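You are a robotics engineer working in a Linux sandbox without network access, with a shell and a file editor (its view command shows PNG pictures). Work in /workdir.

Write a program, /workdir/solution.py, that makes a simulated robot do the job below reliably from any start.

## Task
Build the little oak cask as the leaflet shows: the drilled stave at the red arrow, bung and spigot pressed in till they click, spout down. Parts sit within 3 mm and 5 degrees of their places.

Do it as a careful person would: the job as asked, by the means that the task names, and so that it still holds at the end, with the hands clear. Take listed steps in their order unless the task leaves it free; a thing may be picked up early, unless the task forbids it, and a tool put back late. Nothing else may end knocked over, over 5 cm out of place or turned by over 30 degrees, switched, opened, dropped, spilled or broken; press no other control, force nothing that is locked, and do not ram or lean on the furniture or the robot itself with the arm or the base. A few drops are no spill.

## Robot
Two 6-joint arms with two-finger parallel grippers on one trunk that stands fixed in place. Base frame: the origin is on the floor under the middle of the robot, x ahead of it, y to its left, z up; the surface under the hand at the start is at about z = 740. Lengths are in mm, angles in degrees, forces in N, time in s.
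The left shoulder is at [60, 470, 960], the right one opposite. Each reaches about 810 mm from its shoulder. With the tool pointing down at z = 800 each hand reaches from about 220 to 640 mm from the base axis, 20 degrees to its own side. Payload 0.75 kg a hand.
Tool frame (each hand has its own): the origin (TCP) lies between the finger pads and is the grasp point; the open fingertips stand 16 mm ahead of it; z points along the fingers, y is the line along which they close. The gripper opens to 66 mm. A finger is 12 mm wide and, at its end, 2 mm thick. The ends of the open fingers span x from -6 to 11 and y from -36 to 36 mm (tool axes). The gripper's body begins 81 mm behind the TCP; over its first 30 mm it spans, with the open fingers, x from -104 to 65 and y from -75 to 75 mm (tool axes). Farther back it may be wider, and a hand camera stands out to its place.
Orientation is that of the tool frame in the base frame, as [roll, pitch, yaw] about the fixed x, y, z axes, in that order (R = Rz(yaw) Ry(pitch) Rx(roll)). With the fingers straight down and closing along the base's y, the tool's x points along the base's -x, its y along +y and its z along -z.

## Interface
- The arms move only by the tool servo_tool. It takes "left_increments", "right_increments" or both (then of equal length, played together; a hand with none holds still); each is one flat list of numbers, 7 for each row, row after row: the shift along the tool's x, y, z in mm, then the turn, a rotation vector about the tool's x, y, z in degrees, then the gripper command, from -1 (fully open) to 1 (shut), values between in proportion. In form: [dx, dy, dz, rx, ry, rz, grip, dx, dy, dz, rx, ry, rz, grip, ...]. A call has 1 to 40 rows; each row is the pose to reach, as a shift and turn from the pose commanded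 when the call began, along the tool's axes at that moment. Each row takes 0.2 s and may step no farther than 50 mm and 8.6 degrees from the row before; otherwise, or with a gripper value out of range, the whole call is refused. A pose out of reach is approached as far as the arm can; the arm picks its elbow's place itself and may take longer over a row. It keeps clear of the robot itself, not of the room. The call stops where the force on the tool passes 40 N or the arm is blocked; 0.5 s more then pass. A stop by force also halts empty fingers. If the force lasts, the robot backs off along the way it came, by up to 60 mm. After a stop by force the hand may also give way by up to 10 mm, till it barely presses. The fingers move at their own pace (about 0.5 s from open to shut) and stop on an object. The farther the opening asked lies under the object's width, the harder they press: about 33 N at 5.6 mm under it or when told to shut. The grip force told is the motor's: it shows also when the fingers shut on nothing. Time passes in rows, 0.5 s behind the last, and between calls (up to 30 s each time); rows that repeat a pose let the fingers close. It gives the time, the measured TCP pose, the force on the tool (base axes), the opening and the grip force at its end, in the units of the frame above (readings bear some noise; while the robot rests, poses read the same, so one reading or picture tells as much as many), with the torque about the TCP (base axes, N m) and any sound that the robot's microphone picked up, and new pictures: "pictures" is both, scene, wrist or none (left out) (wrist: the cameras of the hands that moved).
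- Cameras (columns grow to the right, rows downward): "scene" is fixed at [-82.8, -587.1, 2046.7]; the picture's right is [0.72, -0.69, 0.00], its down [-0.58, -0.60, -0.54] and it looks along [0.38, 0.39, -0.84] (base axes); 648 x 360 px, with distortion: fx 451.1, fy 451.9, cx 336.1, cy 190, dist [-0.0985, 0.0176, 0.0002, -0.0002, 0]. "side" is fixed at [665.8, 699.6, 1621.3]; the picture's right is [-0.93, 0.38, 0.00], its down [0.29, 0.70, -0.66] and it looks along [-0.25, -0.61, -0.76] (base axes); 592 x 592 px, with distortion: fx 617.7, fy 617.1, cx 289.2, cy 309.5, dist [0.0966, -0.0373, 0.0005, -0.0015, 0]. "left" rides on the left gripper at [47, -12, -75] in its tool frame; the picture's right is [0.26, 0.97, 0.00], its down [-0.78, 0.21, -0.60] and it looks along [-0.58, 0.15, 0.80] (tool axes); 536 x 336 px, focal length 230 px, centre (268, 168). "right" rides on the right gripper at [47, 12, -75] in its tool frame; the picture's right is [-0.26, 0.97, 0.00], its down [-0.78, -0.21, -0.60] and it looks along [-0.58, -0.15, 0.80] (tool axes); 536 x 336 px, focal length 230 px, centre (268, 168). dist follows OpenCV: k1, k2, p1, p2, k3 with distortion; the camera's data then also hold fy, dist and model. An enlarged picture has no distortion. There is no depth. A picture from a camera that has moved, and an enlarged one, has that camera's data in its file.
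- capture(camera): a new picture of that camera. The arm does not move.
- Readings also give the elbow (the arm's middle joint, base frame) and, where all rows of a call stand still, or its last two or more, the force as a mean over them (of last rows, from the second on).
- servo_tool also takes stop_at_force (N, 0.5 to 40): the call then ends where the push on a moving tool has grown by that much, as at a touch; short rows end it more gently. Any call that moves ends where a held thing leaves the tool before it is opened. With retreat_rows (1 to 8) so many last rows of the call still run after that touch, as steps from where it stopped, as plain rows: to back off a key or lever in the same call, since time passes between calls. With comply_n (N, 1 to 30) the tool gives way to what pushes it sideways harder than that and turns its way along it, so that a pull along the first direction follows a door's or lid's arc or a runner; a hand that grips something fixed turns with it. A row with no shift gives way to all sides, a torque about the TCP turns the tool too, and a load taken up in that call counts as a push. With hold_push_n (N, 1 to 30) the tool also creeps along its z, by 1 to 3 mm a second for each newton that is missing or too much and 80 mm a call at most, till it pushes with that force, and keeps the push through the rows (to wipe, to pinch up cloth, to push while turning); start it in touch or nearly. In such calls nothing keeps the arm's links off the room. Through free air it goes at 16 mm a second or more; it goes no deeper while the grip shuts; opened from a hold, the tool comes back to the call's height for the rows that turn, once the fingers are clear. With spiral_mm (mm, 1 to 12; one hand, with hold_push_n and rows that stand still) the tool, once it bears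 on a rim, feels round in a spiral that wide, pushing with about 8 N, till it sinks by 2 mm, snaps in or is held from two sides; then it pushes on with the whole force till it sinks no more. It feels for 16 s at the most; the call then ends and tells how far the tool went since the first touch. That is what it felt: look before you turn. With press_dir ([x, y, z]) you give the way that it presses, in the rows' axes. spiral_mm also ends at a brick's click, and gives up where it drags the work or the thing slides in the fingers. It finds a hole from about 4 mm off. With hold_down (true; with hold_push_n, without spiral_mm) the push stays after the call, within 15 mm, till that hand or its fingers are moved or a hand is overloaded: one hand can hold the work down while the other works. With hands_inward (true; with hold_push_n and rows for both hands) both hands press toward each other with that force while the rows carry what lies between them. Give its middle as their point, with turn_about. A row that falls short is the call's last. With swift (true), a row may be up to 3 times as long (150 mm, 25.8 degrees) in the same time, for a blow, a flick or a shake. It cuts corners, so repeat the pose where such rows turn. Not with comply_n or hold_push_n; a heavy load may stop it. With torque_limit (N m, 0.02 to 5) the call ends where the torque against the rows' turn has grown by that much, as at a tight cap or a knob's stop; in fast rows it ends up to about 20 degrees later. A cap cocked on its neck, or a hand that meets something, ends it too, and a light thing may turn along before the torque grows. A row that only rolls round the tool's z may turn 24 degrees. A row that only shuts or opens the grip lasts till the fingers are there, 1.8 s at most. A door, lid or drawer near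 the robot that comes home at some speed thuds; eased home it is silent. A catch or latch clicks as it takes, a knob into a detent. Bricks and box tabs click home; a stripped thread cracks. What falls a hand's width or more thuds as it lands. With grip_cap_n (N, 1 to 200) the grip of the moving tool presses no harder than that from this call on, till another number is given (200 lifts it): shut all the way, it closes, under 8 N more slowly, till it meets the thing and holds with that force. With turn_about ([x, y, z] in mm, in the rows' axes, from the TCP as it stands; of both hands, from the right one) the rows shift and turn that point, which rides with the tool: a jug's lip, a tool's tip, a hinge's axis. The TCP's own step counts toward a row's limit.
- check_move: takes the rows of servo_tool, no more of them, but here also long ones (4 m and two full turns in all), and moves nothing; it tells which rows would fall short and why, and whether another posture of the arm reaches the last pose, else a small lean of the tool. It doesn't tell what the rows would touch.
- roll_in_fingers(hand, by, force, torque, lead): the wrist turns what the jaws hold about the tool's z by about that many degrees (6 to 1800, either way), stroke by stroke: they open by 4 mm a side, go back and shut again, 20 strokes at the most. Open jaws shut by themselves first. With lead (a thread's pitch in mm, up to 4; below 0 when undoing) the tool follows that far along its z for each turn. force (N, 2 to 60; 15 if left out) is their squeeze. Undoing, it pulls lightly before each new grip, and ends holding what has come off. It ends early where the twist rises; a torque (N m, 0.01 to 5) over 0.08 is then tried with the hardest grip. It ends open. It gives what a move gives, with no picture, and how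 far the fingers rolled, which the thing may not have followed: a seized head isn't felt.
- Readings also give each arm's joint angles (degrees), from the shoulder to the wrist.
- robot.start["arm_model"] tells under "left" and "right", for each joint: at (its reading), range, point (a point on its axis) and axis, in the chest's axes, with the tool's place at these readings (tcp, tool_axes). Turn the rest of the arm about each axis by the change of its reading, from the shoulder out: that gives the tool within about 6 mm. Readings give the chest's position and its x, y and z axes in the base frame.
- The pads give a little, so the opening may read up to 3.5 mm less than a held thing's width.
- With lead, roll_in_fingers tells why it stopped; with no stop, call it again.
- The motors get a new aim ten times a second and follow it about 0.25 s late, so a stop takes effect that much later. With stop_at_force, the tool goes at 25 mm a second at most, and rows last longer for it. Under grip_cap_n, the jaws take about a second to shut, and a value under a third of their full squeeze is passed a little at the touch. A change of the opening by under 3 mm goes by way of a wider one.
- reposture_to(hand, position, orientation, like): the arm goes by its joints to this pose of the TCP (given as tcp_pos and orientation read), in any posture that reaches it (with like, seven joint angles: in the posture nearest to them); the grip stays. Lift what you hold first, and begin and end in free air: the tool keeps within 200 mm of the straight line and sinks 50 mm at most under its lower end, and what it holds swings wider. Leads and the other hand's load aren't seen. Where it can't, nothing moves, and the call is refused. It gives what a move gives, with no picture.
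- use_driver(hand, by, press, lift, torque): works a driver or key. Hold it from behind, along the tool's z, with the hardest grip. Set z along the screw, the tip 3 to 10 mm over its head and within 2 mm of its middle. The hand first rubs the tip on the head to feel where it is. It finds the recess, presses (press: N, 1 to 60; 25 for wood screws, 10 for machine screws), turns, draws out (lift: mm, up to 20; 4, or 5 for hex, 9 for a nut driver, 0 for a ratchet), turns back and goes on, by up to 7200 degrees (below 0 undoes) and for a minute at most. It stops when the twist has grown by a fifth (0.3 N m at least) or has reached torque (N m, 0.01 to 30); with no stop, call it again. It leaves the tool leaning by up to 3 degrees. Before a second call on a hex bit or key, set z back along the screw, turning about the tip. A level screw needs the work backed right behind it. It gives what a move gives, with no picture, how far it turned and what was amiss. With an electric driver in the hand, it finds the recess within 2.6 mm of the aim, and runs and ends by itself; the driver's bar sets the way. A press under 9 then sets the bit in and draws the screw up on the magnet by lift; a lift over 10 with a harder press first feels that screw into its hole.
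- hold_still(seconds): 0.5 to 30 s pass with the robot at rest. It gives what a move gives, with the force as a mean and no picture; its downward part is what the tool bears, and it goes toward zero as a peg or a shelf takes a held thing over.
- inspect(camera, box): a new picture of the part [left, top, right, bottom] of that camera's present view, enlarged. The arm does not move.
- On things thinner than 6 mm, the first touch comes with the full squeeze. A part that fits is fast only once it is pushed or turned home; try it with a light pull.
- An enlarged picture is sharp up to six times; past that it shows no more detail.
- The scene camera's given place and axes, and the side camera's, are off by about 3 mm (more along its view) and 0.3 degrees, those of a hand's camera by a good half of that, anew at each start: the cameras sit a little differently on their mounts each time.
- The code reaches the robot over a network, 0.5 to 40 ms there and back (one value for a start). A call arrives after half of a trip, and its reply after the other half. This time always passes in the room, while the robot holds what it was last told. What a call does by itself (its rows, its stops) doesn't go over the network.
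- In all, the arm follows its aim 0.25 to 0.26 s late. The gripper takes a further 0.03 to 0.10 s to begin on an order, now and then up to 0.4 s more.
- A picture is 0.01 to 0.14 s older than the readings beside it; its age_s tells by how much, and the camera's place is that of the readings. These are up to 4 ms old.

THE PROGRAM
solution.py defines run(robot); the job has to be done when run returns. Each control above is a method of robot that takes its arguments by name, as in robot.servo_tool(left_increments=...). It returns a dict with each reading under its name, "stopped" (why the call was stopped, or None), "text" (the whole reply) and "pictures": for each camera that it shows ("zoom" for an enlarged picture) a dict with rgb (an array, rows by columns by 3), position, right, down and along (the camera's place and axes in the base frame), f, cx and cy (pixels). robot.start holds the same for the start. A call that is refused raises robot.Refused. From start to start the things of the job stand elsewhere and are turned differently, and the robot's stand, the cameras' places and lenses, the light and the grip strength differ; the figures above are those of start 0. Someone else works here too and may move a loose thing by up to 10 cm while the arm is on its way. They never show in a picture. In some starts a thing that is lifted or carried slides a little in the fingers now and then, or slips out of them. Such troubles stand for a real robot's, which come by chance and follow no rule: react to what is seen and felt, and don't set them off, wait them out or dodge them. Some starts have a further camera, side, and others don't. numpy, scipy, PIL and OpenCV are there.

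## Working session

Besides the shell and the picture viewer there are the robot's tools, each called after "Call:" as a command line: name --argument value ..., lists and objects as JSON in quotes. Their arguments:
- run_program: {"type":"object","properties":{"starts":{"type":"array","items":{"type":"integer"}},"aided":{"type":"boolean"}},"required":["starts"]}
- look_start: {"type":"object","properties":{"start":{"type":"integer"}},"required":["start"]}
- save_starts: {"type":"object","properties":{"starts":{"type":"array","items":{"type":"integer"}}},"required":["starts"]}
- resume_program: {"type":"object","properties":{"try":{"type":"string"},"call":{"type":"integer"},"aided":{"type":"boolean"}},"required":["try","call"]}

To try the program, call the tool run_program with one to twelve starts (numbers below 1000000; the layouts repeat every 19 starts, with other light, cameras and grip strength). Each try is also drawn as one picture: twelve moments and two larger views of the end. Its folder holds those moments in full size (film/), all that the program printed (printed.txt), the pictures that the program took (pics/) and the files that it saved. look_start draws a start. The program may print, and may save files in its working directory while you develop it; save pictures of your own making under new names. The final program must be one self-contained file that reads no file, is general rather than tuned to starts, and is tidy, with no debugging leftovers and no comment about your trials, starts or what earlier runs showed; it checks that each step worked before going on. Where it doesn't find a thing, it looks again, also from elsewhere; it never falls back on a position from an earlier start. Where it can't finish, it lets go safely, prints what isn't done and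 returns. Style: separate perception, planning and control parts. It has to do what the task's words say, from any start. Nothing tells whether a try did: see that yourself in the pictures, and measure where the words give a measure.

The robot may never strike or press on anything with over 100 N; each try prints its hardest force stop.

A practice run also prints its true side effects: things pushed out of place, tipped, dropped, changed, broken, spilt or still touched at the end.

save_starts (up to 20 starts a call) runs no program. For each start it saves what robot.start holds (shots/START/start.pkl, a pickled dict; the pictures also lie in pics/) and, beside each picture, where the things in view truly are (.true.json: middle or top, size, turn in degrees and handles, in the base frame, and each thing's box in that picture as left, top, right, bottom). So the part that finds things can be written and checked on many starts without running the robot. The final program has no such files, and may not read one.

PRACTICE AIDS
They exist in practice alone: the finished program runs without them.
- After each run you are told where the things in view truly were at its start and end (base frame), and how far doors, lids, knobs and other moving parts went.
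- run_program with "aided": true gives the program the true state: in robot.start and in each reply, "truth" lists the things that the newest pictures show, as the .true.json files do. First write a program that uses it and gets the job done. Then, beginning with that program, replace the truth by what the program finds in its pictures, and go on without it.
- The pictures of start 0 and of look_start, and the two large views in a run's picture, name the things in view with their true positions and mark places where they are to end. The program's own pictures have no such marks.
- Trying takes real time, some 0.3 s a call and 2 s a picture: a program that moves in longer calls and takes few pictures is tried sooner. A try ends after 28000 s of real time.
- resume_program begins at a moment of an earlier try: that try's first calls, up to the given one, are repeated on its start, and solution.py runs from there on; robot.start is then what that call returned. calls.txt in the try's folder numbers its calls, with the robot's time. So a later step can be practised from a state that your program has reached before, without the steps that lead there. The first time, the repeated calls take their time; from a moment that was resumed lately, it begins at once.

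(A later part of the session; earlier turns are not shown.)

```bash
cd /workdir && cat src/g2_*.py
```

```text
# ======================================================================================
# Planning: how each part can be gripped, and the chain of grips from where it lies to its seat.
# ======================================================================================

TIP = 16.0
STAND_OFF = 60.0
JOINT_MARGIN = 3.0
HAND_OVER_COST = 2.0


@dataclass
class Grip:
    """The tool's pose in a part's frame, the width between the pads, and how unwelcome it is."""
    pose: np.ndarray
    width: float
    cost: float = 0.0
    hand: str = None
    family: int = -1
    opening: float = FULL_OPENING
    way_out: np.ndarray = None


def grips_about(contact, closing, width, depths=(10,), cost=0.0):
    """Grips from all sides that close along one line; depth is how far the fingertips pass it."""
    square = frame(contact, Z if abs(closing @ Z) < 0.9 else X, closing)
    return [Grip(square @ turn(side * Y) @ turn(flip * Z) @ pose([-PAD[0], 0, depth - TIP]), width,
                 cost + 0.12 * (max(depths) - depth))
            for side in range(0, 360, 15) for flip in (0, 180) for depth in depths]


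def stave_radius(height):
    radii, _, tops = np.array(STAVE_STEPS).T
    return radii[np.searchsorted(tops, height)]


def stave_grips():
    """Grips across a stave's thickness and across its width."""
    grips = []
    for height in (30, 58, 86, 110, 135, 142):
        radius = stave_radius(height)
        outside, corner = radius - SLOT_RADIUS, radius * heading(17.4) - SLOT_RADIUS * X
        grips += grips_about([(outside + STAVE_INSIDE) / 2, 0, height], X, outside - STAVE_INSIDE,
                             cost=0.3 * (height > 140))
        grips += grips_about([corner[0], 0, height], Y, 2 * corner[1], (7,), 0.2 + 0.4 * (height > 140))
    return grips


def slanted_stave_grips(edgewise, count=50000):
    """The poses, widths and costs of grips that are shallow or askew, across the width or the thickness."""
    random = np.random.default_rng(3)
    height, inset, side = random.uniform([4, -1, 0], [146, 1, 360], (count, 3)).T
    limits = np.array([[42], [30], [4]] if edgewise else [[25], [55], [6]])
    skew, roll, aside = limits * random.uniform(-1, 1, (3, count)) * random.random((3, count)) ** 0.7
    outside, edge = (stave_radius(height)[:, None] * heading(17.4) - SLOT_RADIUS * X).T[:2]
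    if edgewise:
        axis, face, middle, half = 0, (STAVE_INSIDE, outside), np.c_[outside - 3 + 7 * inset, aside], edge
        widths = 2 * half / np.cos(np.radians(skew)) + 0.3 * np.abs(skew)
        costs = (skew / 16) ** 2 + (roll / 20) ** 2
    else:
        half = (outside + 2.5 - STAVE_INSIDE) / 2
        axis, face, middle = 1, (-14.2, 14.2), np.c_[STAVE_INSIDE + half + aside, 15 * inset]
        widths = 2 * half + 0.3 * (np.abs(skew) + np.abs(roll))
        costs = (skew / 16) ** 2 + (roll / 28) ** 2
    poses = pose(np.c_[middle, height], spin(2, 90 * axis) @ spin(0, skew) @ spin(2, roll) @ spin(1, side)
                 @ spin(2, 180 * random.integers(2, size=count))) @ pose([-4, 0, 5 - TIP])
    pads = np.array([apply(poses @ pose(np.outer(way * half, Y)), box(-1, 8.8, 0, 0, -5, 15.5))[..., axis]
                     for way in (1, -1)])
    bite = (np.minimum(pads.max(2), face[1]) - np.maximum(pads.min(2), face[0])).min(0) / (1 + axis)
    costs += 0.4 + 0.3 * np.maximum(8 - bite, 0) + np.abs(aside) / 8 + 0.05 * np.maximum(np.abs(height - 75) - 58, 0)
    return poses[bite > 3], widths[bite > 3], costs[bite > 3]


class Kind:
    """What is common to parts of one sort: their shape, their grips and how they come to rest."""

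    def __init__(self, shape, grips, rests=(), spin_step=360):
        self.shape, self._grips = shape, grips
        self.spins = turn(np.outer(np.arange(0, 360, spin_step), Z))
        self.rests = np.array([turn(way * Z) @ turn(rest) for rest in rests
                               for way in range(0, 360, 360 if spin_step < 360 and not np.any(rest % 180) else 20)])

    @cached_property
    def grips(self):
        """Those grips in which only the pads touch the part, numbered by family."""
        tools = np.array([grip.pose for grip in self._grips])
        widths = np.array([grip.width for grip in self._grips])
        part = [Body("", Shape(blocks=[solid.corners for solid in self.shape.solids]), np.eye(4))]
        fits = hand_clearance(tools, widths + 5, part) > 0.5
        return [replace(grip, family=k) for k, grip in enumerate(itertools.compress(self._grips, fits))]

    def all_grips(self):
        return [replace(grip, pose=spin @ grip.pose) for spin in self.spins for grip in self.grips]

    @cached_property
    def first_grips(self):
        """The poses, widths, costs and families of all grips by which the part may be taken up."""
        table = [np.array(column) for column in zip(*[(g.pose, g.width, g.cost, g.family) for g in self.all_grips()])]
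        if self.shape in (STAVE, TAP_STAVE):
            for slanted in map(slanted_stave_grips, (True, False)):
                table = map(np.concatenate, zip(table, (*slanted, np.full(len(slanted[0]), -1))))
        return list(table)


def hoop_kind(shape):
    radius, _, height = shape.corners.max(0)
    grips = [grip for grip in grips_about([radius - 1, 0, height - 4], X, 2.1, (6,)) if grip.pose[2, 2] < -0.3]
    return Kind(shape, grips, [0 * X], 15)


KINDS = {
    "stick": Kind(STICK, [grip for height in (40, 80, 106) for grip in grips_about(height * Z, Y, 17.2, (7,))],
                  [90 * X], 30),
    "tap stave": Kind(TAP_STAVE, stave_grips()),
    "stave": Kind(STAVE, stave_grips()),
    **{name: hoop_kind(shape) for name, shape in HOOPS.items()},
    "lid": Kind(LID, grips_about(17.5 * Z, Y, 40, (8, 5)), [0 * X, 180 * X], 30),
    "bung": Kind(BUNG, grips_about(8 * Z, Y, 27.8, (8, 5)), [0 * X, 68 * X, 180 * X], 30),
    "spigot": Kind(SPIGOT, grips_about([-21, 0, 1], Y, 15, (7, 4)) + grips_about([-15, 0, 7.1], Z, 29.1, (5, 2), 1),
                   [90 * X, -90 * X]),
}


@dataclass(eq=False)
class Seat:
    """Where a part belongs: its pose on the kit, or on the part of another seat, and how it gets there.

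    It enters along way, with tip first, for a length of engage; before that it comes from aside.
    It may be let go short of the seat by any of shorts, and may get caught at any of perches.
    A part with play has to be centred by sight. thing is the part that has been let go here.
    """
    name: str
    kit: Thing
    goal: np.ndarray
    way: np.ndarray
    tip: np.ndarray
    engage: float
    shorts: tuple = (0,)
    perches: tuple = (0, 5)
    aside: np.ndarray = field(default_factory=lambda: 0 * X)
    on: "Seat" = None
    has_play: bool = False
    needs_click: bool = False
    thing: Thing = None

    @property
    def host(self):
        return self.on.thing if self.on else self.kit

    @property
    def is_filled(self):
        return self.thing is not None and self.thing.seated

    @property
    def inward(self):
        """The way in, in the base frame."""
        return self.at(0)[:3, :3] @ self.way

    def at(self, height, aside=0.0):
        return self.host.pose @ self.goal @ pose(aside * self.aside - height * self.way)

    def miss(self, at):
        """How far the tip of a part at this pose is from its place: short of it, and off its line; and its slant."""
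        relative = inv(self.at(0)) @ at
        offset = apply(relative, self.tip) - self.tip
        is_round = len(KINDS[self.name].spins) > 1
        return (-offset @ self.way, norm(np.cross(offset, self.way)),
                angle(relative[:3, 2], Z) if is_round else norm(rotvec(relative)))

    def is_home(self, at):
        short, off, slant = self.miss(at)
        return short < 1.6 and off < 2.8 and slant < (2 if self.name in HOOPS else 3.5)


@dataclass
class Placing:
    """A way to seat a held part: how it is spun, where it is let go and how the hand leaves."""
    cost: float
    spin: np.ndarray
    short: float
    opening: float
    way_out: np.ndarray


def strain(joints, slack=0.0):
    """A cost for postures near the joints' ends; infinite for those that can't be."""
    room = room_to_move(joints)
    costs = 0.06 * np.maximum(14 - room, 0) + 0.25 * np.maximum(7 - room, 0)
    return np.where(room > JOINT_MARGIN - 1.5 * slack, costs, np.inf)


def cheapest_first(costs, size, most):
    """The indices of the finite costs, in batches."""
    order = np.argsort(costs)[:min(np.isfinite(costs).sum(), most)]
    return [order[k:k + size] for k in range(0, len(order), size)]


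class GripPlanner:
    def __init__(self, planner):
        self.planner, self.world = planner, planner.world
        random = np.random.default_rng(2)
        self.meetings = pose(random.uniform([310, -170, 880], [520, 170, 1080], (2000, 3)),
                             Rotation.random(2000, random).as_matrix())

    def strain_at(self, hand, *tool_poses, slack=0.0):
        """The worst strain over several stacks of tool poses; later stacks are tried where needed."""
        worst = np.where(room_to_move(backward(hand, tool_poses[0])) > -6 - slack, 0, np.inf)
        for tools in tool_poses:
            live = np.flatnonzero(np.isfinite(worst))
            if len(live):
                worst[live] = np.maximum(worst[live], strain(self.world.posture(hand, tools[live]), slack))
        return worst

    def _open_hand(self, hand, tools, widths, thing, obstacles, margins, slack=0.0):
        """For a hand that comes to or leaves these poses: the cost, its opening and its way out."""
        best = np.full(len(tools), np.inf), np.zeros(len(tools)), np.zeros((len(tools), 3))
        floor, firm = obstacles[:1], obstacles[1:]
        back = -tools[:, :3, 2]
        for margin in margins:
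            openings = np.minimum(widths + margin, FULL_OPENING)
            inside = hand_clearance(tools, openings, floor) + 2
            for bodies, leeway in ((firm, 0), ([thing], 2)):
                live = np.flatnonzero(inside > 0.8)
                inside[live] = np.minimum(inside[live], hand_clearance(tools[live], openings[live], bodies) + leeway)
            for ways in (back, unit(back + 2 * Z)):
                cost, room = np.full(len(tools), 0.08 * (margins[0] - margin) + 0.1 * (ways is not back)), inside.copy()
                for distance in (8, 20, 38, STAND_OFF):
                    live = np.flatnonzero((room > 0.8) & (cost + 0.3 * np.maximum(4 - room, 0) < best[0]))
                    moved = pose(distance * ways[live]) @ tools[live]
                    room[live] = np.min([room[live], hand_clearance(moved, openings[live], firm) - distance / 20,
                                         hand_clearance(moved, openings[live], [thing]) + 2], 0)
                cost[live] += self.strain_at(hand, moved, slack=slack)
                cost += np.where(room > 0.8, 0.3 * np.maximum(4 - room, 0), np.inf)
                better = cost < best[0]
                for kept, new in zip(best, (cost, openings, ways)):
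                    kept[better] = new[better]
        live = np.flatnonzero(np.isfinite(best[0]))
        if len(live):
            forearms = self.planner.forearms(hand, self.world.posture(hand, tools[live]))
            best[0][live[clearance(LIMB, forearms, obstacles) < 12]] = np.inf
        return best

    def is_pinned(self, thing):
        """Whether another part lies on this one."""
        others = [other for other in self.world.things if other.name in KINDS and other is not thing]
        room = clearance(thing.shape, pose(np.outer([0, 8, 16, 28, 45], Z)) @ thing.pose, others)
        return room[1:].min() < min(room[0], 0) - 2.5

    def stands_in_a_hole(self, thing):
        return clearance(thing.shape, thing.pose[None], self.planner.room()[1:2])[0] < -4 and thing.pose[2, 2] > 0.98

    def ways_to_take(self, thing, lasts, shunned=(), most=2400):
        """Grips for a part where it lies, above all those that are among the lasts as well."""
        poses, widths, costs, families = KINDS[thing.name].first_grips
        tools, ways = thing.pose @ poses, []
        obstacles = self.planner.room([thing]) + [STAND]
        if self.stands_in_a_hole(thing):
            costs = np.where(families < 0, np.inf, costs)
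        for place in shunned:
            costs = costs + 1.5 * (norm(apply(tools, -30 * Z) - apply(place, -30 * Z)) < 20)
        for hand in HANDS:
            own, live = np.full(len(tools), np.inf), np.flatnonzero(tools[:, 2, 2] < 0.3)
            own[live] = costs[live] + self.strain_at(hand, tools[live], pose(30 * Z) @ tools[live])
            onward = np.where(np.isin(families, [grip.family for grip in lasts if grip.hand == hand]), 0, HAND_OVER_COST)
            found = []
            for batch in cheapest_first(own + onward, 150, most):
                found += [Grip(poses[k], widths[k], own[k] + cost, hand, families[k], opening, way_out)
                          for k, cost, opening, way_out in zip(batch, *self._open_hand(
                              hand, tools[batch], widths[batch], thing, obstacles, (18, 12, 7))) if np.isfinite(cost)]
                if len(found) > 30:
                    break
            ways += found
        return ways

    def placings(self, hand, thing, grips, seat, slack=0.0, most=120):
        """For each grip, the best way in which this hand can seat the part with it, or None.

        slack is how much of the usual margins may be given up.
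        """
        spins = KINDS[thing.name].spins
        held = (spins[:, None] @ np.array([grip.pose for grip in grips])).reshape(-1, 4, 4)
        widths, costs = np.tile([(grip.width, grip.cost) for grip in grips], (len(spins), 1)).T
        obstacles = [body.grown(-slack) for body in self.planner.room([thing])] + [STAND]
        coming = [seat.at(seat.engage + 3) @ held, seat.at(seat.engage + 3, 1) @ held,
                  seat.at(seat.engage + 20, 1) @ held]
        costs = (costs + norm(held[:, :3, 3] - seat.tip) / 250
                 + self.strain_at(hand, *coming, seat.at(seat.shorts[-1]) @ held, slack=slack))
        by_grip = costs.reshape(len(spins), -1)
        by_grip[by_grip > np.sort(by_grip, 0)[:5][-1]] = np.inf
        for tools in coming:
            live = np.flatnonzero(np.isfinite(costs))
            room = hand_clearance(tools[live], widths[live], obstacles)
            costs[live] += np.where(room < 3, np.inf, 0.08 * np.maximum(6 - room, 0))
        best = [None] * len(grips)
        for rank, short in enumerate(seat.shorts):
            live = [k for k in np.argsort(costs) if np.isfinite(costs[k]) and not best[k % len(grips)]][:most]
            found = self._open_hand(hand, seat.at(short) @ held[live], widths[live],
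                                    Body("", thing.shape, seat.at(short)), obstacles, (12, 7), slack) if live else ()
            for k, cost, opening, way_out in zip(live, *found):
                cost, j = cost + costs[k] + 0.5 * rank, k % len(grips)
                if cost < (best[j].cost if best[j] else np.inf):
                    best[j] = Placing(cost, spins[k // len(grips)], short, opening, way_out)
        return best

    def ways_to_seat(self, thing, seat):
        """The grips, one of each family, from which a hand can seat the part."""
        grips = KINDS[thing.name].grips
        return [replace(grip, hand=hand, cost=placing.cost) for hand in HANDS
                for grip, placing in zip(grips, self.placings(hand, thing, grips, seat)) if placing]

    def _meeting_strain(self, shape, grip):
        tools = self.meetings @ pose(-shape.centre) @ grip.pose
        joints = backward(grip.hand, tools) - self.world.state[self.world.arm_slots[grip.hand]][OFFSET]
        return strain(joints) + np.where(room_to_move(joints) > 8, 0, np.inf)

    @staticmethod
    def _room_between(giver, takers):
        """How far each taker's hand stays from the giver's, as the one comes and the other leaves."""
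        tools, openings = np.array([grip.pose for grip in takers]), np.array([grip.width + 16 for grip in takers])
        return np.min([hand_clearance(tools @ pose(-b * Z), openings,
                                      hand_bodies("", giver.pose @ pose(-a * Z), giver.width + 14))
                       for a, b in ((0, 0), (0, 30), (30, 0))], 0)

    def meeting(self, thing, giver, taker, strains):
        """The pose at which the part can pass from one grip to the other, or None."""
        planner, world = self.planner, self.world
        x, y, z = world.on_kit(self.meetings)[:, :3, 3].T
        costs = strains + z / 200 + np.maximum(TABLE_EDGE + 100 - x, 0) / 70 + np.maximum(120 - np.hypot(x, y), 0) / 80
        parts = self.meetings[[k for k in np.argsort(costs)[:30] if np.isfinite(costs[k])]] @ pose(-thing.shape.centre)
        obstacles = planner.room([thing])
        for grip, back in itertools.product((giver, taker), (0, STAND_OFF)):
            if len(parts):
                joints = world.posture(grip.hand, parts @ grip.pose @ pose(-back * Z))
                parts = parts[(room_to_move(joints) > JOINT_MARGIN) & (clearance(thing.shape, parts, obstacles) > 24)
                              & (planner.arm_clearance(grip.hand, joints, obstacles, FULL_OPENING, False) > 20)]
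        for part in parts:
            giving = arm_bodies(giver.hand, *world.reach(giver.hand, world.posture(giver.hand, part @ giver.pose)), 40)
            taking = world.posture(taker.hand, part @ taker.pose @ pose(np.outer([0, -STAND_OFF], Z)))
            if (planner.arm_clearance(taker.hand, taking, giving[3:], FULL_OPENING, False).min() > 20
                    and clearance(LIMB, planner.forearms(taker.hand, taking), giving).min() > 24):
                return part
        return None

    def _passes(self, thing, givers, takers):
        """Yield (cost, giver, taker, strains) for the pairs of grips that may meet."""
        reach = {}

        def strains_of(grip):
            if id(grip) not in reach:
                reach[id(grip)] = self._meeting_strain(thing.shape, grip)
            return reach[id(grip)]

        for giver in givers:
            others = [taker for taker in takers if taker.hand != giver.hand]
            for taker, room in zip(others, self._room_between(giver, others) if others else ()):
                if room > 12:
                    strains = strains_of(giver) + strains_of(taker)
                    count = np.isfinite(strains).sum()
                    if count:
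                        yield HAND_OVER_COST + 0.08 * (FAR - room) + 1 / count + strains.min(), giver, taker, strains

    def chain(self, thing, firsts, lasts):
        """The cheapest row of grips from one of the firsts to a family of the lasts.

        Returns (cost, first grip, the grip that takes over from it or None, where they meet) or None.
        """
        kind, last_cost = KINDS[thing.name], {(grip.hand, grip.family): grip.cost for grip in lasts}
        direct = [(grip.cost + last_cost[grip.hand, grip.family], grip, None, None)
                  for grip in firsts if (grip.hand, grip.family) in last_cost]
        best = min(direct, key=lambda plan: plan[0], default=None)
        if not firsts or not lasts or (best and best[0] < 2.5 + min(g.cost for g in firsts) + min(last_cost.values())):
            return best
        firsts, lasts = varied(firsts, 10), varied(lasts, 10)
        lasts = [replace(grip, pose=spin @ grip.pose) for grip in lasts for spin in kind.spins[::3]]
        plans = [(giver.cost + cost + taker.cost, giver, taker, strains)
                 for cost, giver, taker, strains in self._passes(thing, firsts, lasts)]
        found = self._first_workable(thing, plans)
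        if not found and not best:
            middles = [replace(grip, hand=hand) for hand in HANDS for grip in kind.all_grips() if grip.cost < 0.25]
            middles = [middles[k] for k in self.planner.random.permutation(len(middles))[:140]]
            onward = {}
            for cost, last, middle, strains in self._passes(thing, lasts, middles):
                if np.isfinite(strains).sum() > 3:
                    onward[id(middle)] = min(onward.get(id(middle), np.inf), cost + last.cost)
            plans = [(giver.cost + cost + taker.cost + onward[id(taker)], giver, taker, strains)
                     for cost, giver, taker, strains in self._passes(thing, firsts, [g for g in middles if id(g) in onward])]
            found = self._first_workable(thing, plans)
        return min(filter(None, (best, found)), key=lambda plan: plan[0], default=None)

    def _first_workable(self, thing, plans):
        for cost, giver, taker, strains in sorted(plans, key=lambda plan: plan[0])[:25]:
            part = self.meeting(thing, giver, taker, strains)
            if part is not None:
                return cost, giver, taker, part
        return None


def varied(grips, most):
    """The cheapest grips of each hand, leaving out those much like a cheaper one."""
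    chosen = []
    for hand in HANDS:
        own = [grip for grip in grips if grip.hand == hand]
        if own:
            places = apply(np.array([grip.pose for grip in own]), np.array([0 * X, -50 * Z, 30 * X])).reshape(-1, 9)
            chosen += [own[k] for k in distinct(places, -np.array([grip.cost for grip in own]), 24, most)]
    return chosen


# ======================================================================================
# Planning: pressing on a part, dragging it, and laying it down.
# ======================================================================================

@dataclass
class Touch:
    """Shut fingertips that meet a point of a part and then go on by a shift, all in the part's frame."""
    cost: float
    hand: str
    pose: np.ndarray
    point: np.ndarray
    shift: np.ndarray


def pressing_points(thing, seat):
    """Where a part that hangs short of its seat is pressed."""
    if thing.name in HOOPS or thing.name == "lid":
        radius, height = (thing.shape.corners[:, 0].max() - 0.5, thing.shape.corners[:, 2].max())
        rim = circle(44, 7.3, 36) if thing.name == "lid" else circle(radius, height, 36)
        return apply(thing.pose, rim[np.argsort(-apply(thing.pose, rim)[:, 2])[:7]])
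    ends = {"stick": 120 * Z, "bung": 14.1 * Z, "spigot": -39.1 * X}
    return apply(thing.pose, np.array([ends.get(seat.name, [-2.5, 0, STAVE_HEIGHT])]))


class TouchPlanner:
    def __init__(self, grips):
        self.grips, self.planner, self.world, self.random = grips, grips.planner, grips.world, grips.planner.random

    def touch(self, thing, points, way, shifts=None, worth=0.0, count=4000):
        """The best way to press along way on one of these points, each with its shift and its worth; or None."""
        shifts = np.zeros_like(points) if shifts is None else shifts
        which = self.random.integers(len(points), size=count)
        tools = frame(0 * Z, way + 0.75 * self.random.normal(size=(count, 3)), self.random.normal(size=(count, 3)))
        corners = apply(tools, FINGERTIPS)
        foremost = np.exp(corners @ way - (corners @ way).max(1, keepdims=True))
        tools = pose(points[which] - (corners * foremost[..., None]).sum(1) / foremost.sum(1, keepdims=True)) @ tools
        slant = angle(tools[:, :3, 2], way)
        costs = np.where(slant < 62, slant / 40, np.inf) - np.broadcast_to(worth, len(points))[which]
        stages = [pose(-4 * way) @ tools, pose(shifts[which]) @ tools, pose(-14 * way) @ tools,
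                  pose(-14 * way) @ tools @ pose(-STAND_OFF * Z)]
        obstacles, found = self.planner.room([thing]) + [STAND], []
        for hand in HANDS:
            own = costs + self.grips.strain_at(hand, *stages)
            for batch in cheapest_first(own, 100, 800):
                room = np.min([hand_clearance(stage[batch], 0, obstacles) + 1.5 for stage in stages]
                              + [hand_clearance(stage[batch], 0, [thing]) + 2 for stage in stages[::2]], 0)
                room[clearance(LIMB, self.planner.forearms(hand, self.world.posture(hand, tools[batch])), obstacles) < 12] = 0
                found += [(own[k] + 0.3 * max(4 - free, 0), hand, k) for k, free in zip(batch, room) if free > 1]
                if sum(other == hand for _, other, _ in found) > 10:
                    break
        if not found:
            return None
        cost, hand, k = min(found)
        back = inv(thing.pose)
        return Touch(cost, hand, back @ tools[k], apply(back, points[which[k]]), back[:3, :3] @ shifts[which[k]])

    def drag(self, thing, count=400):
        """A touch that draws a part out of a tight spot or nearer to an arm; or None."""
        shape, obstacles = thing.shape, self.planner.room([thing])[1:]
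        skin = apply(thing.pose, np.vstack([solid.skin for solid in shape.bulk[:1]]))
        axis = thing.pose[:3, 2]
        along = (skin - thing.centre) @ axis
        stations = self.random.uniform(-0.8, 0.8, count) * along.max()
        heights = np.exp((skin[:, 2] - skin[:, 2].max()) / 3) * (np.abs(along - stations[:, None]) < 12) + 1e-30
        points = heights @ skin / heights.sum(1, keepdims=True)
        shifts = heading(self.random.uniform(0, 360, count)) * self.random.uniform(12, 50, (count, 1))
        ends = pose(shifts + 4 * Z) @ thing.pose
        start = clearance(shape, pose(4 * Z) @ thing.pose[None], obstacles)[0]
        halfway, room = (clearance(shape, poses, obstacles) for poses in (pose(4 * Z + shifts / 2) @ thing.pose, ends))
        reach = np.min([norm((apply(ends, shape.centre) - shoulder)[:, :2]) for shoulder in SHOULDER.values()], 0)
        worth = np.minimum(room, 14) / 6 - np.maximum(reach - 560, 0) / 25 - np.abs(stations) / 70
        on_table = apply(self.world.on_kit(ends), shape.centre)[:, 0] > TABLE_EDGE + 40
        usable = on_table & (np.minimum(halfway, room) > min(start, 0) - 3)
        if not usable.any():
            return None
        worth = worth + 0.3 * self.random.normal(size=count)
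        return self.touch(thing, points[usable], -Z, shifts[usable], worth[usable], 12000)

    def resting_place(self, thing, count=20000):
        """A tool pose at which the held part hangs low over a free spot of the mat or the table; or None."""
        hand, world = thing.holder, self.world
        side = 1 if hand == "left" else -1
        spots = self.random.uniform([-150, 130], [40, 500], (count, 2)) * [1, side]
        in_hand = inv(world.tool(hand)) @ thing.pose
        parts = pose(np.c_[spots, floor_heights(spots)], Rotation.random(count, self.random).as_matrix())
        parts = world.kit.pose @ parts @ pose(-thing.shape.centre)
        bodies = [Body("", thing.shape, in_hand), *hand_bodies(hand, np.eye(4), world.opening[hand] + 12)]
        corners = np.vstack([apply(body.pose, body.shape.corners[::len(body.shape.corners) // 48 + 1]) for body in bodies])
        floors = apply(parts, thing.shape.centre)[:, 2]
        lifts = floors - apply(parts @ inv(in_hand), corners)[..., 2].min(1) + 5
        tools = pose(np.outer(lifts, Z)) @ parts @ inv(in_hand)
        costs = lifts / 8 + 10 * (parts[:, 2, 2] < 0) * (thing.name == "lid") + self.grips.strain_at(hand, tools, pose(50 * Z) @ tools)
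        obstacles = self.planner.room()
        for batch in cheapest_first(costs, 100, 1500):
            joints = world.posture(hand, tools[batch])
            free = ((self.planner.arm_clearance(hand, joints, obstacles[1:], FULL_OPENING) > 12)
                    & (self.planner.arm_clearance(hand, joints, obstacles[:1]) > -3))
            if free.any():
                return tools[batch[free][0]]
        return None
```

```bash
cd /workdir && cat src/h_*.py src/i_*.py
```

```text
# ======================================================================================
# Control: moving the soft arms, working the grippers and taking pictures.
# ======================================================================================

FRICTION_LAG = np.array([0.26, 0.75, 0.42, 0.2, 0.17, 0.27])
JOINT_STIFFNESS = np.array([0.85, 2.6, 2.2, 1.1, 0.64, 0.15])  # N m per degree
LEAST_STEP = np.array([0.5, 0.7, 0.7, 0.55, 0.55, 0.6])
SHUT = 0.0


class Lag:
    """A Kalman filter, for each joint, of how far its aim has to lead it: for its load and for its friction."""

    def __init__(self):
        self.state = np.c_[np.zeros(6), FRICTION_LAG]
        self.spread = np.array([np.diag([0.3, 0.25 * size]) ** 2 for size in FRICTION_LAG])

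    def lead(self, ways):
        return self.state[:, 0] + ways * self.state[:, 1]

    def learn(self, lead, steps):
        """Take in the lead that is left after these steps; only joints that ran at the end tell anything."""
        travel = min(np.abs(steps.sum(0)[:5]).max(), 40)
        self.spread[:, 0, 0] += 0.05 ** 2 + (travel * np.array([0.001, 0.012, 0.008, 0.012, 0.008, 0.003])) ** 2
        slopes = np.c_[np.ones(6), np.sign(steps[-1])]
        along = (self.spread @ slopes[..., None])[..., 0]
        gain = along / (dot(slopes, along) + 0.17 ** 2)[:, None] * (np.abs(steps[-1]) > 0.4)[:, None]
        self.state += gain * np.clip(lead - dot(slopes, self.state), -1, 1)[:, None]
        self.spread -= gain[:, :, None] * along[:, None, :]


class Setback(Exception):
    """A step didn't work; the work can go on from a new look at things."""


class Lost(Setback):
    def __init__(self, thing, what="isn't where it was"):
        super().__init__(f"the {thing.name} {what}")
        self.thing = thing


class Driver:
    """Plays joint paths as servo rows, leading each joint by the lag that friction gives it."""

    def __init__(self, robot, world):
        self.robot, self.world, self.reply = robot, world, robot.start
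        self.aim = dict(world.joints)
        self.lag = {hand: Lag() for hand in HANDS}
        self.opening = {hand: FULL_OPENING for hand in HANDS}
        self.aim_is_known = {hand: False for hand in HANDS}
        self.clicks = 0

    def _take(self, reply):
        self.reply = reply
        self.world.read(reply)
        self.clicks += "click" in reply["text"]

    def _lose_aim(self, hand):
        self.aim[hand], self.aim_is_known[hand] = self.world.joints[hand], False

    def _check_hold(self, hand):
        for thing in self.world.held_by(hand) if self.opening[hand] == SHUT else ():
            if "left the tool" in (self.reply["stopped"] or "") or (self.world.opening[hand] < 3 and thing.name not in HOOPS):
                self.world.put(thing, thing.pose, doubt(5, 5))
                raise Lost(thing, "has slipped out")

    def regain_aim(self, hand):
        """In free air, set the commanded pose to the present one, so that it is known again."""
        if not self.aim_is_known[hand]:
            joints = self.world.joints[hand]
            try:
                self._take(self.robot.reposture_to(hand=hand, position=list(self.reply[hand + "_tcp_pos"]),
                                                   orientation=list(self.reply[hand + "_orientation"])))
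                self.aim[hand], self.aim_is_known[hand] = joints, True
            except self.robot.Refused:
                pass

    def _play(self, hand, aims, most_lag=np.inf):
        """Send commanded postures as rows. Returns whether all of them ran, with no joint left far behind."""
        for part in np.array_split(aims, (len(aims) + 39) // 40):
            rows = inv(forward(hand, self.aim[hand])[0]) @ forward(hand, part)[0]
            grip = np.full(len(rows), 1 - 2 * self.opening[hand] / FULL_OPENING)
            increments = np.c_[rows[:, :3, 3], rotvec(rows), grip].ravel().tolist()
            self._take(self.robot.servo_tool(**{hand + "_increments": increments}))
            self.aim[hand] = part[-1]
            stopped = (self.reply["stopped"] or "commanded pose is now" in self.reply["text"]
                       or np.abs(part[-1] - self.world.joints[hand]).max() > most_lag)
            if stopped:
                self._lose_aim(hand)
            self._check_hold(hand)
            if stopped:
                return False
        return True

    def _in_rows(self, hand, path, leads, pace):
        """The aims, row by row, for a path: before each leg the aim takes its lead, then it goes pace mm a row."""
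        joints = self.world.joints[hand]
        stops = np.c_[np.repeat([joints, *path], 2, 0)[:-1], np.repeat([self.aim[hand] - joints, *leads], 2, 0)[1:]]
        fine = np.vstack([stops[:1], *[np.linspace(a, b, 30)[1:] for a, b in zip(stops, stops[1:])]])
        tools = forward(hand, fine[:, :6])[0]
        mm, degrees = gap(tools[:-1], tools[1:])
        effort = np.max([mm / pace, degrees / min(7.2, pace / 3),
                         (np.abs(np.diff(fine, axis=0)) / np.repeat([11, 0.9], 6)).max(1)], 0)
        done = np.r_[0, np.cumsum(effort + 1e-9)]
        marks = np.linspace(0, done[-1], int(done[-1]) + 2)[1:]
        if pace > 6:
            marks = np.r_[marks[:-1], done[-1] - marks[0] * np.array([0.45, 0.15, 0])]
        rows = np.column_stack([np.interp(marks, done, column) for column in fine.T])
        return rows[:, :6] + rows[:, 6:]

    def follow(self, hand, path, pace=38.0, opening=None, in_touch=False):
        """Lead the readings through these postures. Returns whether the move ran to its end."""
        if opening is not None:
            self.opening[hand] = opening
        path, lag = np.atleast_2d(path), self.lag[hand]
        steps = np.diff(np.vstack([self.world.joints[hand], path]), axis=0)
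        ways = np.clip(steps / np.minimum(0.15, 0.1 * np.abs(steps).max(1, keepdims=True) + 1e-6), -1, 1)
        finished = self._play(hand, self._in_rows(hand, path, lag.lead(ways), pace), np.inf if in_touch else 6)
        if finished and not in_touch:
            lag.learn(self.aim[hand] - self.world.joints[hand], steps)
        return finished

    def grip(self, hand, opening):
        self.opening[hand] = opening
        self._play(hand, np.array([self.aim[hand]] * 3))
        return self.world.opening[hand]

    def _shift_aim(self, hand, aim, step):
        return self._play(hand, np.linspace(self.aim[hand], aim, int(np.abs(aim - self.aim[hand]).max() / step) + 3)[1:])

    def ease(self, hand):
        """Take the strain off an arm that has pressed on something."""
        self._shift_aim(hand, self.world.joints[hand] + self.lag[hand].lead(0), 1.2)

    def slopes(self, hand, point):
        """How a point that rides with the tool moves with each joint, in m per radian."""
        tools = self.world.reach(hand, self.world.joints[hand] + 0.01 * np.eye(6))[0]
        return np.degrees(apply(tools @ inv(self.world.tool(hand)), point) - point) / 10

    def give(self, hand, point, force):
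        """How many degrees each joint gives under a force at a point that rides with the tool."""
        return self.slopes(hand, point) @ force / JOINT_STIFFNESS

    def lean(self, hand, tool, point, force):
        """Aim beyond a pose by just as much as makes a point of the hand push with this force when it is there."""
        aim = self.world.posture(hand, tool) + self.give(hand, point, force)
        ways = np.clip((aim - self.world.joints[hand]) / 0.15, -1, 1)
        return self._shift_aim(hand, aim + self.lag[hand].lead(ways), 0.55)

    def outlook(self, camera):
        """A stand-in view that tells where things would appear in the camera's picture."""
        return self.world.view(camera, self.robot.start["pictures"][camera])

    def picture(self, camera, around=None):
        """A new view; with points to look around, an enlarged one of their surroundings."""
        if around is None:
            return self.world.view(camera, self.robot.capture(camera=camera)["pictures"][camera])
        whole = self.outlook(camera)
        pixels = whole.project(around)
        low, high = pixels.min(0), pixels.max(0)
        half = whole.size / 2 * np.clip(((high - low + 8) / whole.size).max(), 1 / 6, 1)
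        middle = np.clip((low + high) / 2, half, whole.size - half)
        frame_box = np.r_[middle - half, middle + half].astype(int).tolist()
        return self.world.view(camera, self.robot.inspect(camera=camera, box=frame_box)["pictures"]["zoom"])


class Mover(Driver):
    """Moves that keep clear of what the world knows."""

    def __init__(self, robot, planner):
        super().__init__(robot, planner.world)
        self.planner = planner

    def go(self, hand, joints, opening=None):
        """Travel to a posture; the other arm makes way if it has to."""
        widest = None if opening is None else max(opening, self.world.opening[hand])
        route = self.planner.route(hand, joints, widest)
        if route is None and joints is not REST[hand]:
            self.park(OTHER[hand])
            route = self.planner.route(hand, joints, widest)
        if route is None:
            raise Setback(f"no way for the {hand} arm")
        if not self.follow(hand, route, opening=opening):
            raise Setback(f"the {hand} arm was stopped on its way")
        if not self.aim_is_known[hand]:
            self.regain_aim(hand)
            self.follow(hand, joints)

    def go_to(self, hand, tool, opening=None):
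        joints = self.world.posture(hand, tool)
        if room_to_move(joints) < -3:
            raise Setback(f"a pose is out of the {hand} arm's reach")
        self.go(hand, joints, opening)

    def park(self, hand):
        if np.abs(self.world.joints[hand] - REST[hand]).max() > 2:
            self.go(hand, REST[hand])

    def make_room(self, hand, *tools):
        """Park the other arm if it would be near this one at any of these poses."""
        joints = self.world.posture(hand, np.array(tools))
        if self.planner.arm_clearance(hand, joints, self.planner.other_arm(hand), FULL_OPENING).min() < FAR:
            self.park(OTHER[hand])

    def slide(self, hand, *tools, pace=12.0, **options):
        """Lead the tool straight through these poses."""
        path = self.planner.line(hand, tools)
        if path is None:
            raise Setback(f"the {hand} arm can't follow a line")
        if not self.follow(hand, path, pace, **options):
            raise Setback(f"the {hand} hand was stopped")

    def back_off(self, hand, way):
        """Draw the hand away along a vector, as far as the arm can follow it."""
        for share in (1, 0.6, 0.3):
            path = self.planner.line(hand, [pose(share * way) @ self.world.tool(hand)])
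            if path is not None:
                return self.follow(hand, path, 10, in_touch=True)
        return False

    def land(self, hand, start, tool):
        """Come to a pose from about a start, with every joint running: one that is to move just a little sticks."""
        world = self.world
        first, goal = world.posture(hand, np.array([start, tool]))
        ways = np.where(np.abs(goal - first) > 0.15, np.sign(goal - first), list(itertools.product((1, -1), repeat=6)))
        firsts = goal - ways * np.maximum(np.abs(goal - first), LEAST_STEP)
        points = np.vstack([FINGERTIPS, *[apply(inv(world.tool(hand)) @ thing.pose, thing.shape.corners)
                                          for thing in world.held_by(hand)]])
        stray = norm(apply(world.reach(hand, firsts)[0], points) - apply(start, points)).max(1)
        if not self.follow(hand, [firsts[stray.argmin()], goal], 4.5):
            raise Setback(f"the {hand} hand was stopped")


# ======================================================================================
# Looking: choosing pictures, and keeping the world up to date with them.
# ======================================================================================

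# Zones of the table, as their corners in the kit's frame.
LEFT_ZONE, RIGHT_ZONE = np.array([[-235, 70], [235, 530]]), np.array([[-215, -440], [150, -80]])
HOLDER_ZONE, MIDDLE_ZONE = np.array([[-240, 110], [-100, 250]]), np.array([[-240, -140], [190, 140]])
USUAL_ZONES = {"stave": LEFT_ZONE, "tap stave": LEFT_ZONE, "stick": HOLDER_ZONE, "bung": HOLDER_ZONE,
               "spigot": MIDDLE_ZONE, "lid": RIGHT_ZONE, **dict.fromkeys(HOOPS, RIGHT_ZONE)}
HOMES = {"stick": pose(STICK_HOLDER), "bung": pose([-160, 187.1, -17.8]), "spigot": pose(SPIGOT_REST)}
LEAST_SCORES = {"stick": 20, "bung": 12, "spigot": 15, "lid": 40, **dict.fromkeys(HOOPS, 40)}
CLEARLY = (8.0, 0.45, 1.5)


def within(zone, point):
    return ((point[:2] > zone[0]) & (point[:2] < zone[1])).all()


def spots_on(thing, centre=None, reach=np.inf, most=24):
    """Some edge points of a thing: all over it, or near a point."""
    points = apply(thing.pose, thing.shape.points)
    if centre is not None:
        away = norm(points - centre)
        points = points[away < max(reach, away.min() + 15)]
    return points[::len(points) // most + 1]


class Eyes:
    def __init__(self, mover):
        self.mover, self.planner, self.world = mover, mover.planner, mover.world
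        self.fixed = [name for name in FIXED_CAMERAS if name in self.world.mounts]

    def look(self, camera, things=(), around=None, **search):
        """Take a picture and measure the kit and these things. Returns the view and those found."""
        view = self.mover.picture(camera, around)
        self.world.measure(camera, view, self.world.kit)
        return view, [thing for thing in things if self.world.measure(camera, view, thing, **search)]

    def can_see(self, camera, spots):
        return self.mover.outlook(camera).shows(spots, self.world.things).mean() > 0.2

    def move_to_see(self, hand, spots, known, distances, elevations, avoid=()):
        """Bring a hand's camera to where it adds most to what is known of the spots."""
        world, planner = self.world, self.planner
        opening = world.opening[hand] if world.held_by(hand) else FULL_OPENING
        scenery = [thing for thing in world.things if thing.holder != hand] + world.arm(OTHER[hand])
        for _ in range(3):
            found = planner.viewpoint(hand, spots, known, scenery, planner.surroundings(hand) + list(avoid),
                                      distances, elevations, opening)
            if found and found[1] > 0 and planner.route(hand, found[0], opening) is not None:
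                self.mover.go(hand, found[0], None if world.held_by(hand) else opening)
                return True
        return False

    def get_bearings(self):
        """Find the kit and the leaflet, and learn how each arm differs from its readings."""
        world, mover = self.world, self.mover
        for hand in HANDS:
            world.measure_fingers(hand, mover.picture(hand))
            mover.regain_aim(hand)
            mover.follow(hand, REST[hand])
        table = apply(IN_FRONT, box(-240, 330, -450, 450, TABLE_LEVEL, 10))
        views = [(camera, mover.picture(camera, table)) for camera in self.fixed]
        if not [1 for camera, view in views if world.measure(camera, view, world.kit, samples=8000)]:
            raise Setback("the kit isn't to be seen")
        leaflet = world.add("leaflet", LEAFLET, world.kit.pose @ pose([190, 0, TABLE_LEVEL]),
                            doubt([20, 35, 2], [0.3, 1.5, 9]))
        world.measure(*views[0], leaflet)
        base = spots_on(world.kit, world.kit.pose[:3, 3], 120)
        for hand in HANDS:
            known, found = np.tile(0.05 * np.eye(3), (len(base), 1, 1)), 0
            for _ in range(5):
                if found < 2 and self.move_to_see(hand, base, known, (270, 360), (45, 85)):
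                    view = mover.picture(hand)
                    world.measure_fingers(hand, view)
                    found += bool(world.measure(hand, view, world.kit, (30, 0.4, 5), samples=5000))
                    known = known + bearing_information(view.eye, base)
            mover.park(hand)

    def gather_views(self, zone, count):
        """Views of a zone from several sides, in the kit's frame."""
        world = self.world
        hand = "left" if apply(world.kit.pose, np.r_[zone.mean(0), 0])[1] > 0 else "right"
        hand = OTHER[hand] if world.held_by(hand) else hand
        self.mover.park(OTHER[hand])
        spots = np.stack(np.meshgrid(*np.linspace(*zone, 9).T), -1).reshape(-1, 2)
        spots = apply(world.kit.pose, np.c_[spots, floor_heights(spots) + 30])
        views, known = [], np.tile(0.08 * np.eye(3), (len(spots), 1, 1))
        for _ in range(count):
            if self.move_to_see(hand, spots, known, (240, 380), (50, 88)):
                small = np.ptp(zone, axis=0).max() < 200
                view = self.look(hand, around=spots if small else None)[0]
                known = known + bearing_information(view.eye, spots) * view.shows(spots, world.things)[:, None, None]
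                views.append(view.seen_from(world.kit.pose))
        self.mover.park(hand)
        return views + [self.look(camera, around=spots)[0].seen_from(world.kit.pose) for camera in self.fixed]

    def lacking(self, name):
        """How many parts of this name are nowhere in the world; the tap stave counts as a stave."""
        if "stave" in name:
            return 10 - sum("stave" in thing.name for thing in self.world.things)
        return 1 - sum(thing.name == name for thing in self.world.things)

    def take_stock(self, zone, names, count):
        """Look over a zone: check the loose parts known there, and seek the lacking ones of these names."""
        world, views = self.world, self.gather_views(zone, count)
        bodies = {thing: thing.moved(inv(world.kit.pose)) for thing in world.things if thing.holder is None}
        for thing, body in list(bodies.items()):
            if thing.name in KINDS and not thing.seated and within(zone, body.centre):
                others = [other for other in bodies.values() if other is not body]
                fit = refine(views, body, body.pose, doubt(2, 2), others)
                if fit.share < 0.42:
                    world.forget(thing)
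                    del bodies[thing]
                else:
                    body.pose = fit.pose
                    world.put(thing, world.kit.pose @ fit.pose, fit.spread + doubt(1, 1))
        search = Search(views, bodies.values())

        def add(name, fit):
            thing = world.add(name, KINDS[name].shape, world.kit.pose @ fit.pose, fit.spread + doubt(1, 1))
            if name == "stave":
                thing.drilled = drilled_score(views, fit.pose, search.known)
            else:
                search.explain(Body(name, thing.shape, fit.pose))

        for name in HOMES:
            if name in names and self.lacking(name):
                fit = search.fit(KINDS[name].shape, HOMES[name])
                if fit.score > LEAST_SCORES[name] and fit.share > 0.5:
                    add(name, fit)
        if "stave" in names or "tap stave" in names:
            for fit in search.staves(self.lacking("stave")) if self.lacking("stave") else ():
                add("stave", fit)
        for name in [name for name in names if name in LEAST_SCORES and self.lacking(name)]:
            shape = KINDS[name].shape
            fits = [search.fit(shape, at) for at in search.resting(shape, KINDS[name].rests, zone)]
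            if name in HOOPS:
                fits = [fit for fit in fits if hoop_metal(views, Body(name, shape, fit.pose), search.known) == name]
            best = max(fits, key=lambda fit: fit.score, default=None)
            if best and best.score > LEAST_SCORES[name]:
                add(name, best)

    def survey(self):
        """The first look over the whole table."""
        self.take_stock(RIGHT_ZONE, ["lid", *HOOPS, "spigot"], 4)
        self.take_stock(LEFT_ZONE, ["stick", "stave"], 8)
        self.planner.unseen_height = 12
        self.take_stock(HOLDER_ZONE, ["stick", "bung"], 3)

    def check_ends(self, thing, views):
        """Turn a stave over or end for end if the views, in the kit's frame, show it so."""
        back = inv(self.world.kit.pose)
        others = [other.moved(back) for other in self.world.things if other is not thing]
        fits = []
        for at in back @ thing.pose @ STAVE_FLIPS:
            fit = locate(views, Body("", STAVE, at), doubt(3, 3), others, 2, 400)
            fits.append(replace(fit, score=fit.score + shade_score(views, Body("", STAVE, fit.pose), others)))
        best = max(fits, key=lambda fit: fit.score)
        if best.score > fits[0].score + 4:
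            self.world.put(thing, self.world.kit.pose @ best.pose, doubt(2, 2), thing.holder)

    def study(self, thing, hand, count, centre=None, host=None, avoid=()):
        """Measure a thing from new viewpoints of a free hand: all of it, or its part around a centre.

        Returns the views that showed it, in the kit's frame.
        """
        world, views = self.world, []
        spots = spots_on(thing, centre, 60)
        known = np.tile(0.15 * np.eye(3), (len(spots), 1, 1))
        for attempt in range(count + 2):
            if len(views) == count or not self.move_to_see(hand, spots, known, (170, 280), (10, 85), avoid):
                break
            view, found = self.look(hand, [thing], sure=CLEARLY)
            if not found:
                world.loosen(thing, doubt(4, 5))
                found = world.measure(hand, view, thing, CLEARLY, samples=5000)
            if found:
                view = self.look(hand, [*filter(None, [host]), thing], np.vstack([spots, ball(spots.mean(0), 55)]))[0]
                views.append(view.seen_from(world.kit.pose))
            known = known + bearing_information(view.eye, spots) * view.shows(spots, world.things)[:, None, None]
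        return views

    def watch(self, thing, centre, host=None):
        """Measure a thing around a centre in every camera that shows it. Returns whether any found it."""
        spots, seen = spots_on(thing, centre, 60), False
        for camera in (*HANDS, *self.fixed):
            near = camera in self.fixed or norm(self.world.camera(camera)[:3, 3] - centre) < 380
            if near and self.can_see(camera, spots):
                seen |= thing in self.look(camera, [*filter(None, [host]), thing], np.vstack([spots, ball(centre, 55)]))[1]
        return seen

    def find_tap_stave(self):
        """Look closely at the staves, the likeliest first, till one shows the tap hole."""
        world = self.world
        staves = [thing for thing in world.things if thing.name == "stave" and not thing.seated]
        for thing in sorted(staves, key=lambda thing: -thing.drilled):
            hand = "left" if thing.centre[1] > 0 else "right"
            views = self.study(thing, hand, 2, apply(thing.pose, TAP_HOLE))
            back = inv(world.kit.pose)
            thing.drilled = drilled_score(views, back @ thing.pose, [other.moved(back) for other in world.things])
            if thing.drilled > 5:
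                thing.name, thing.shape = "tap stave", TAP_STAVE
                return
```

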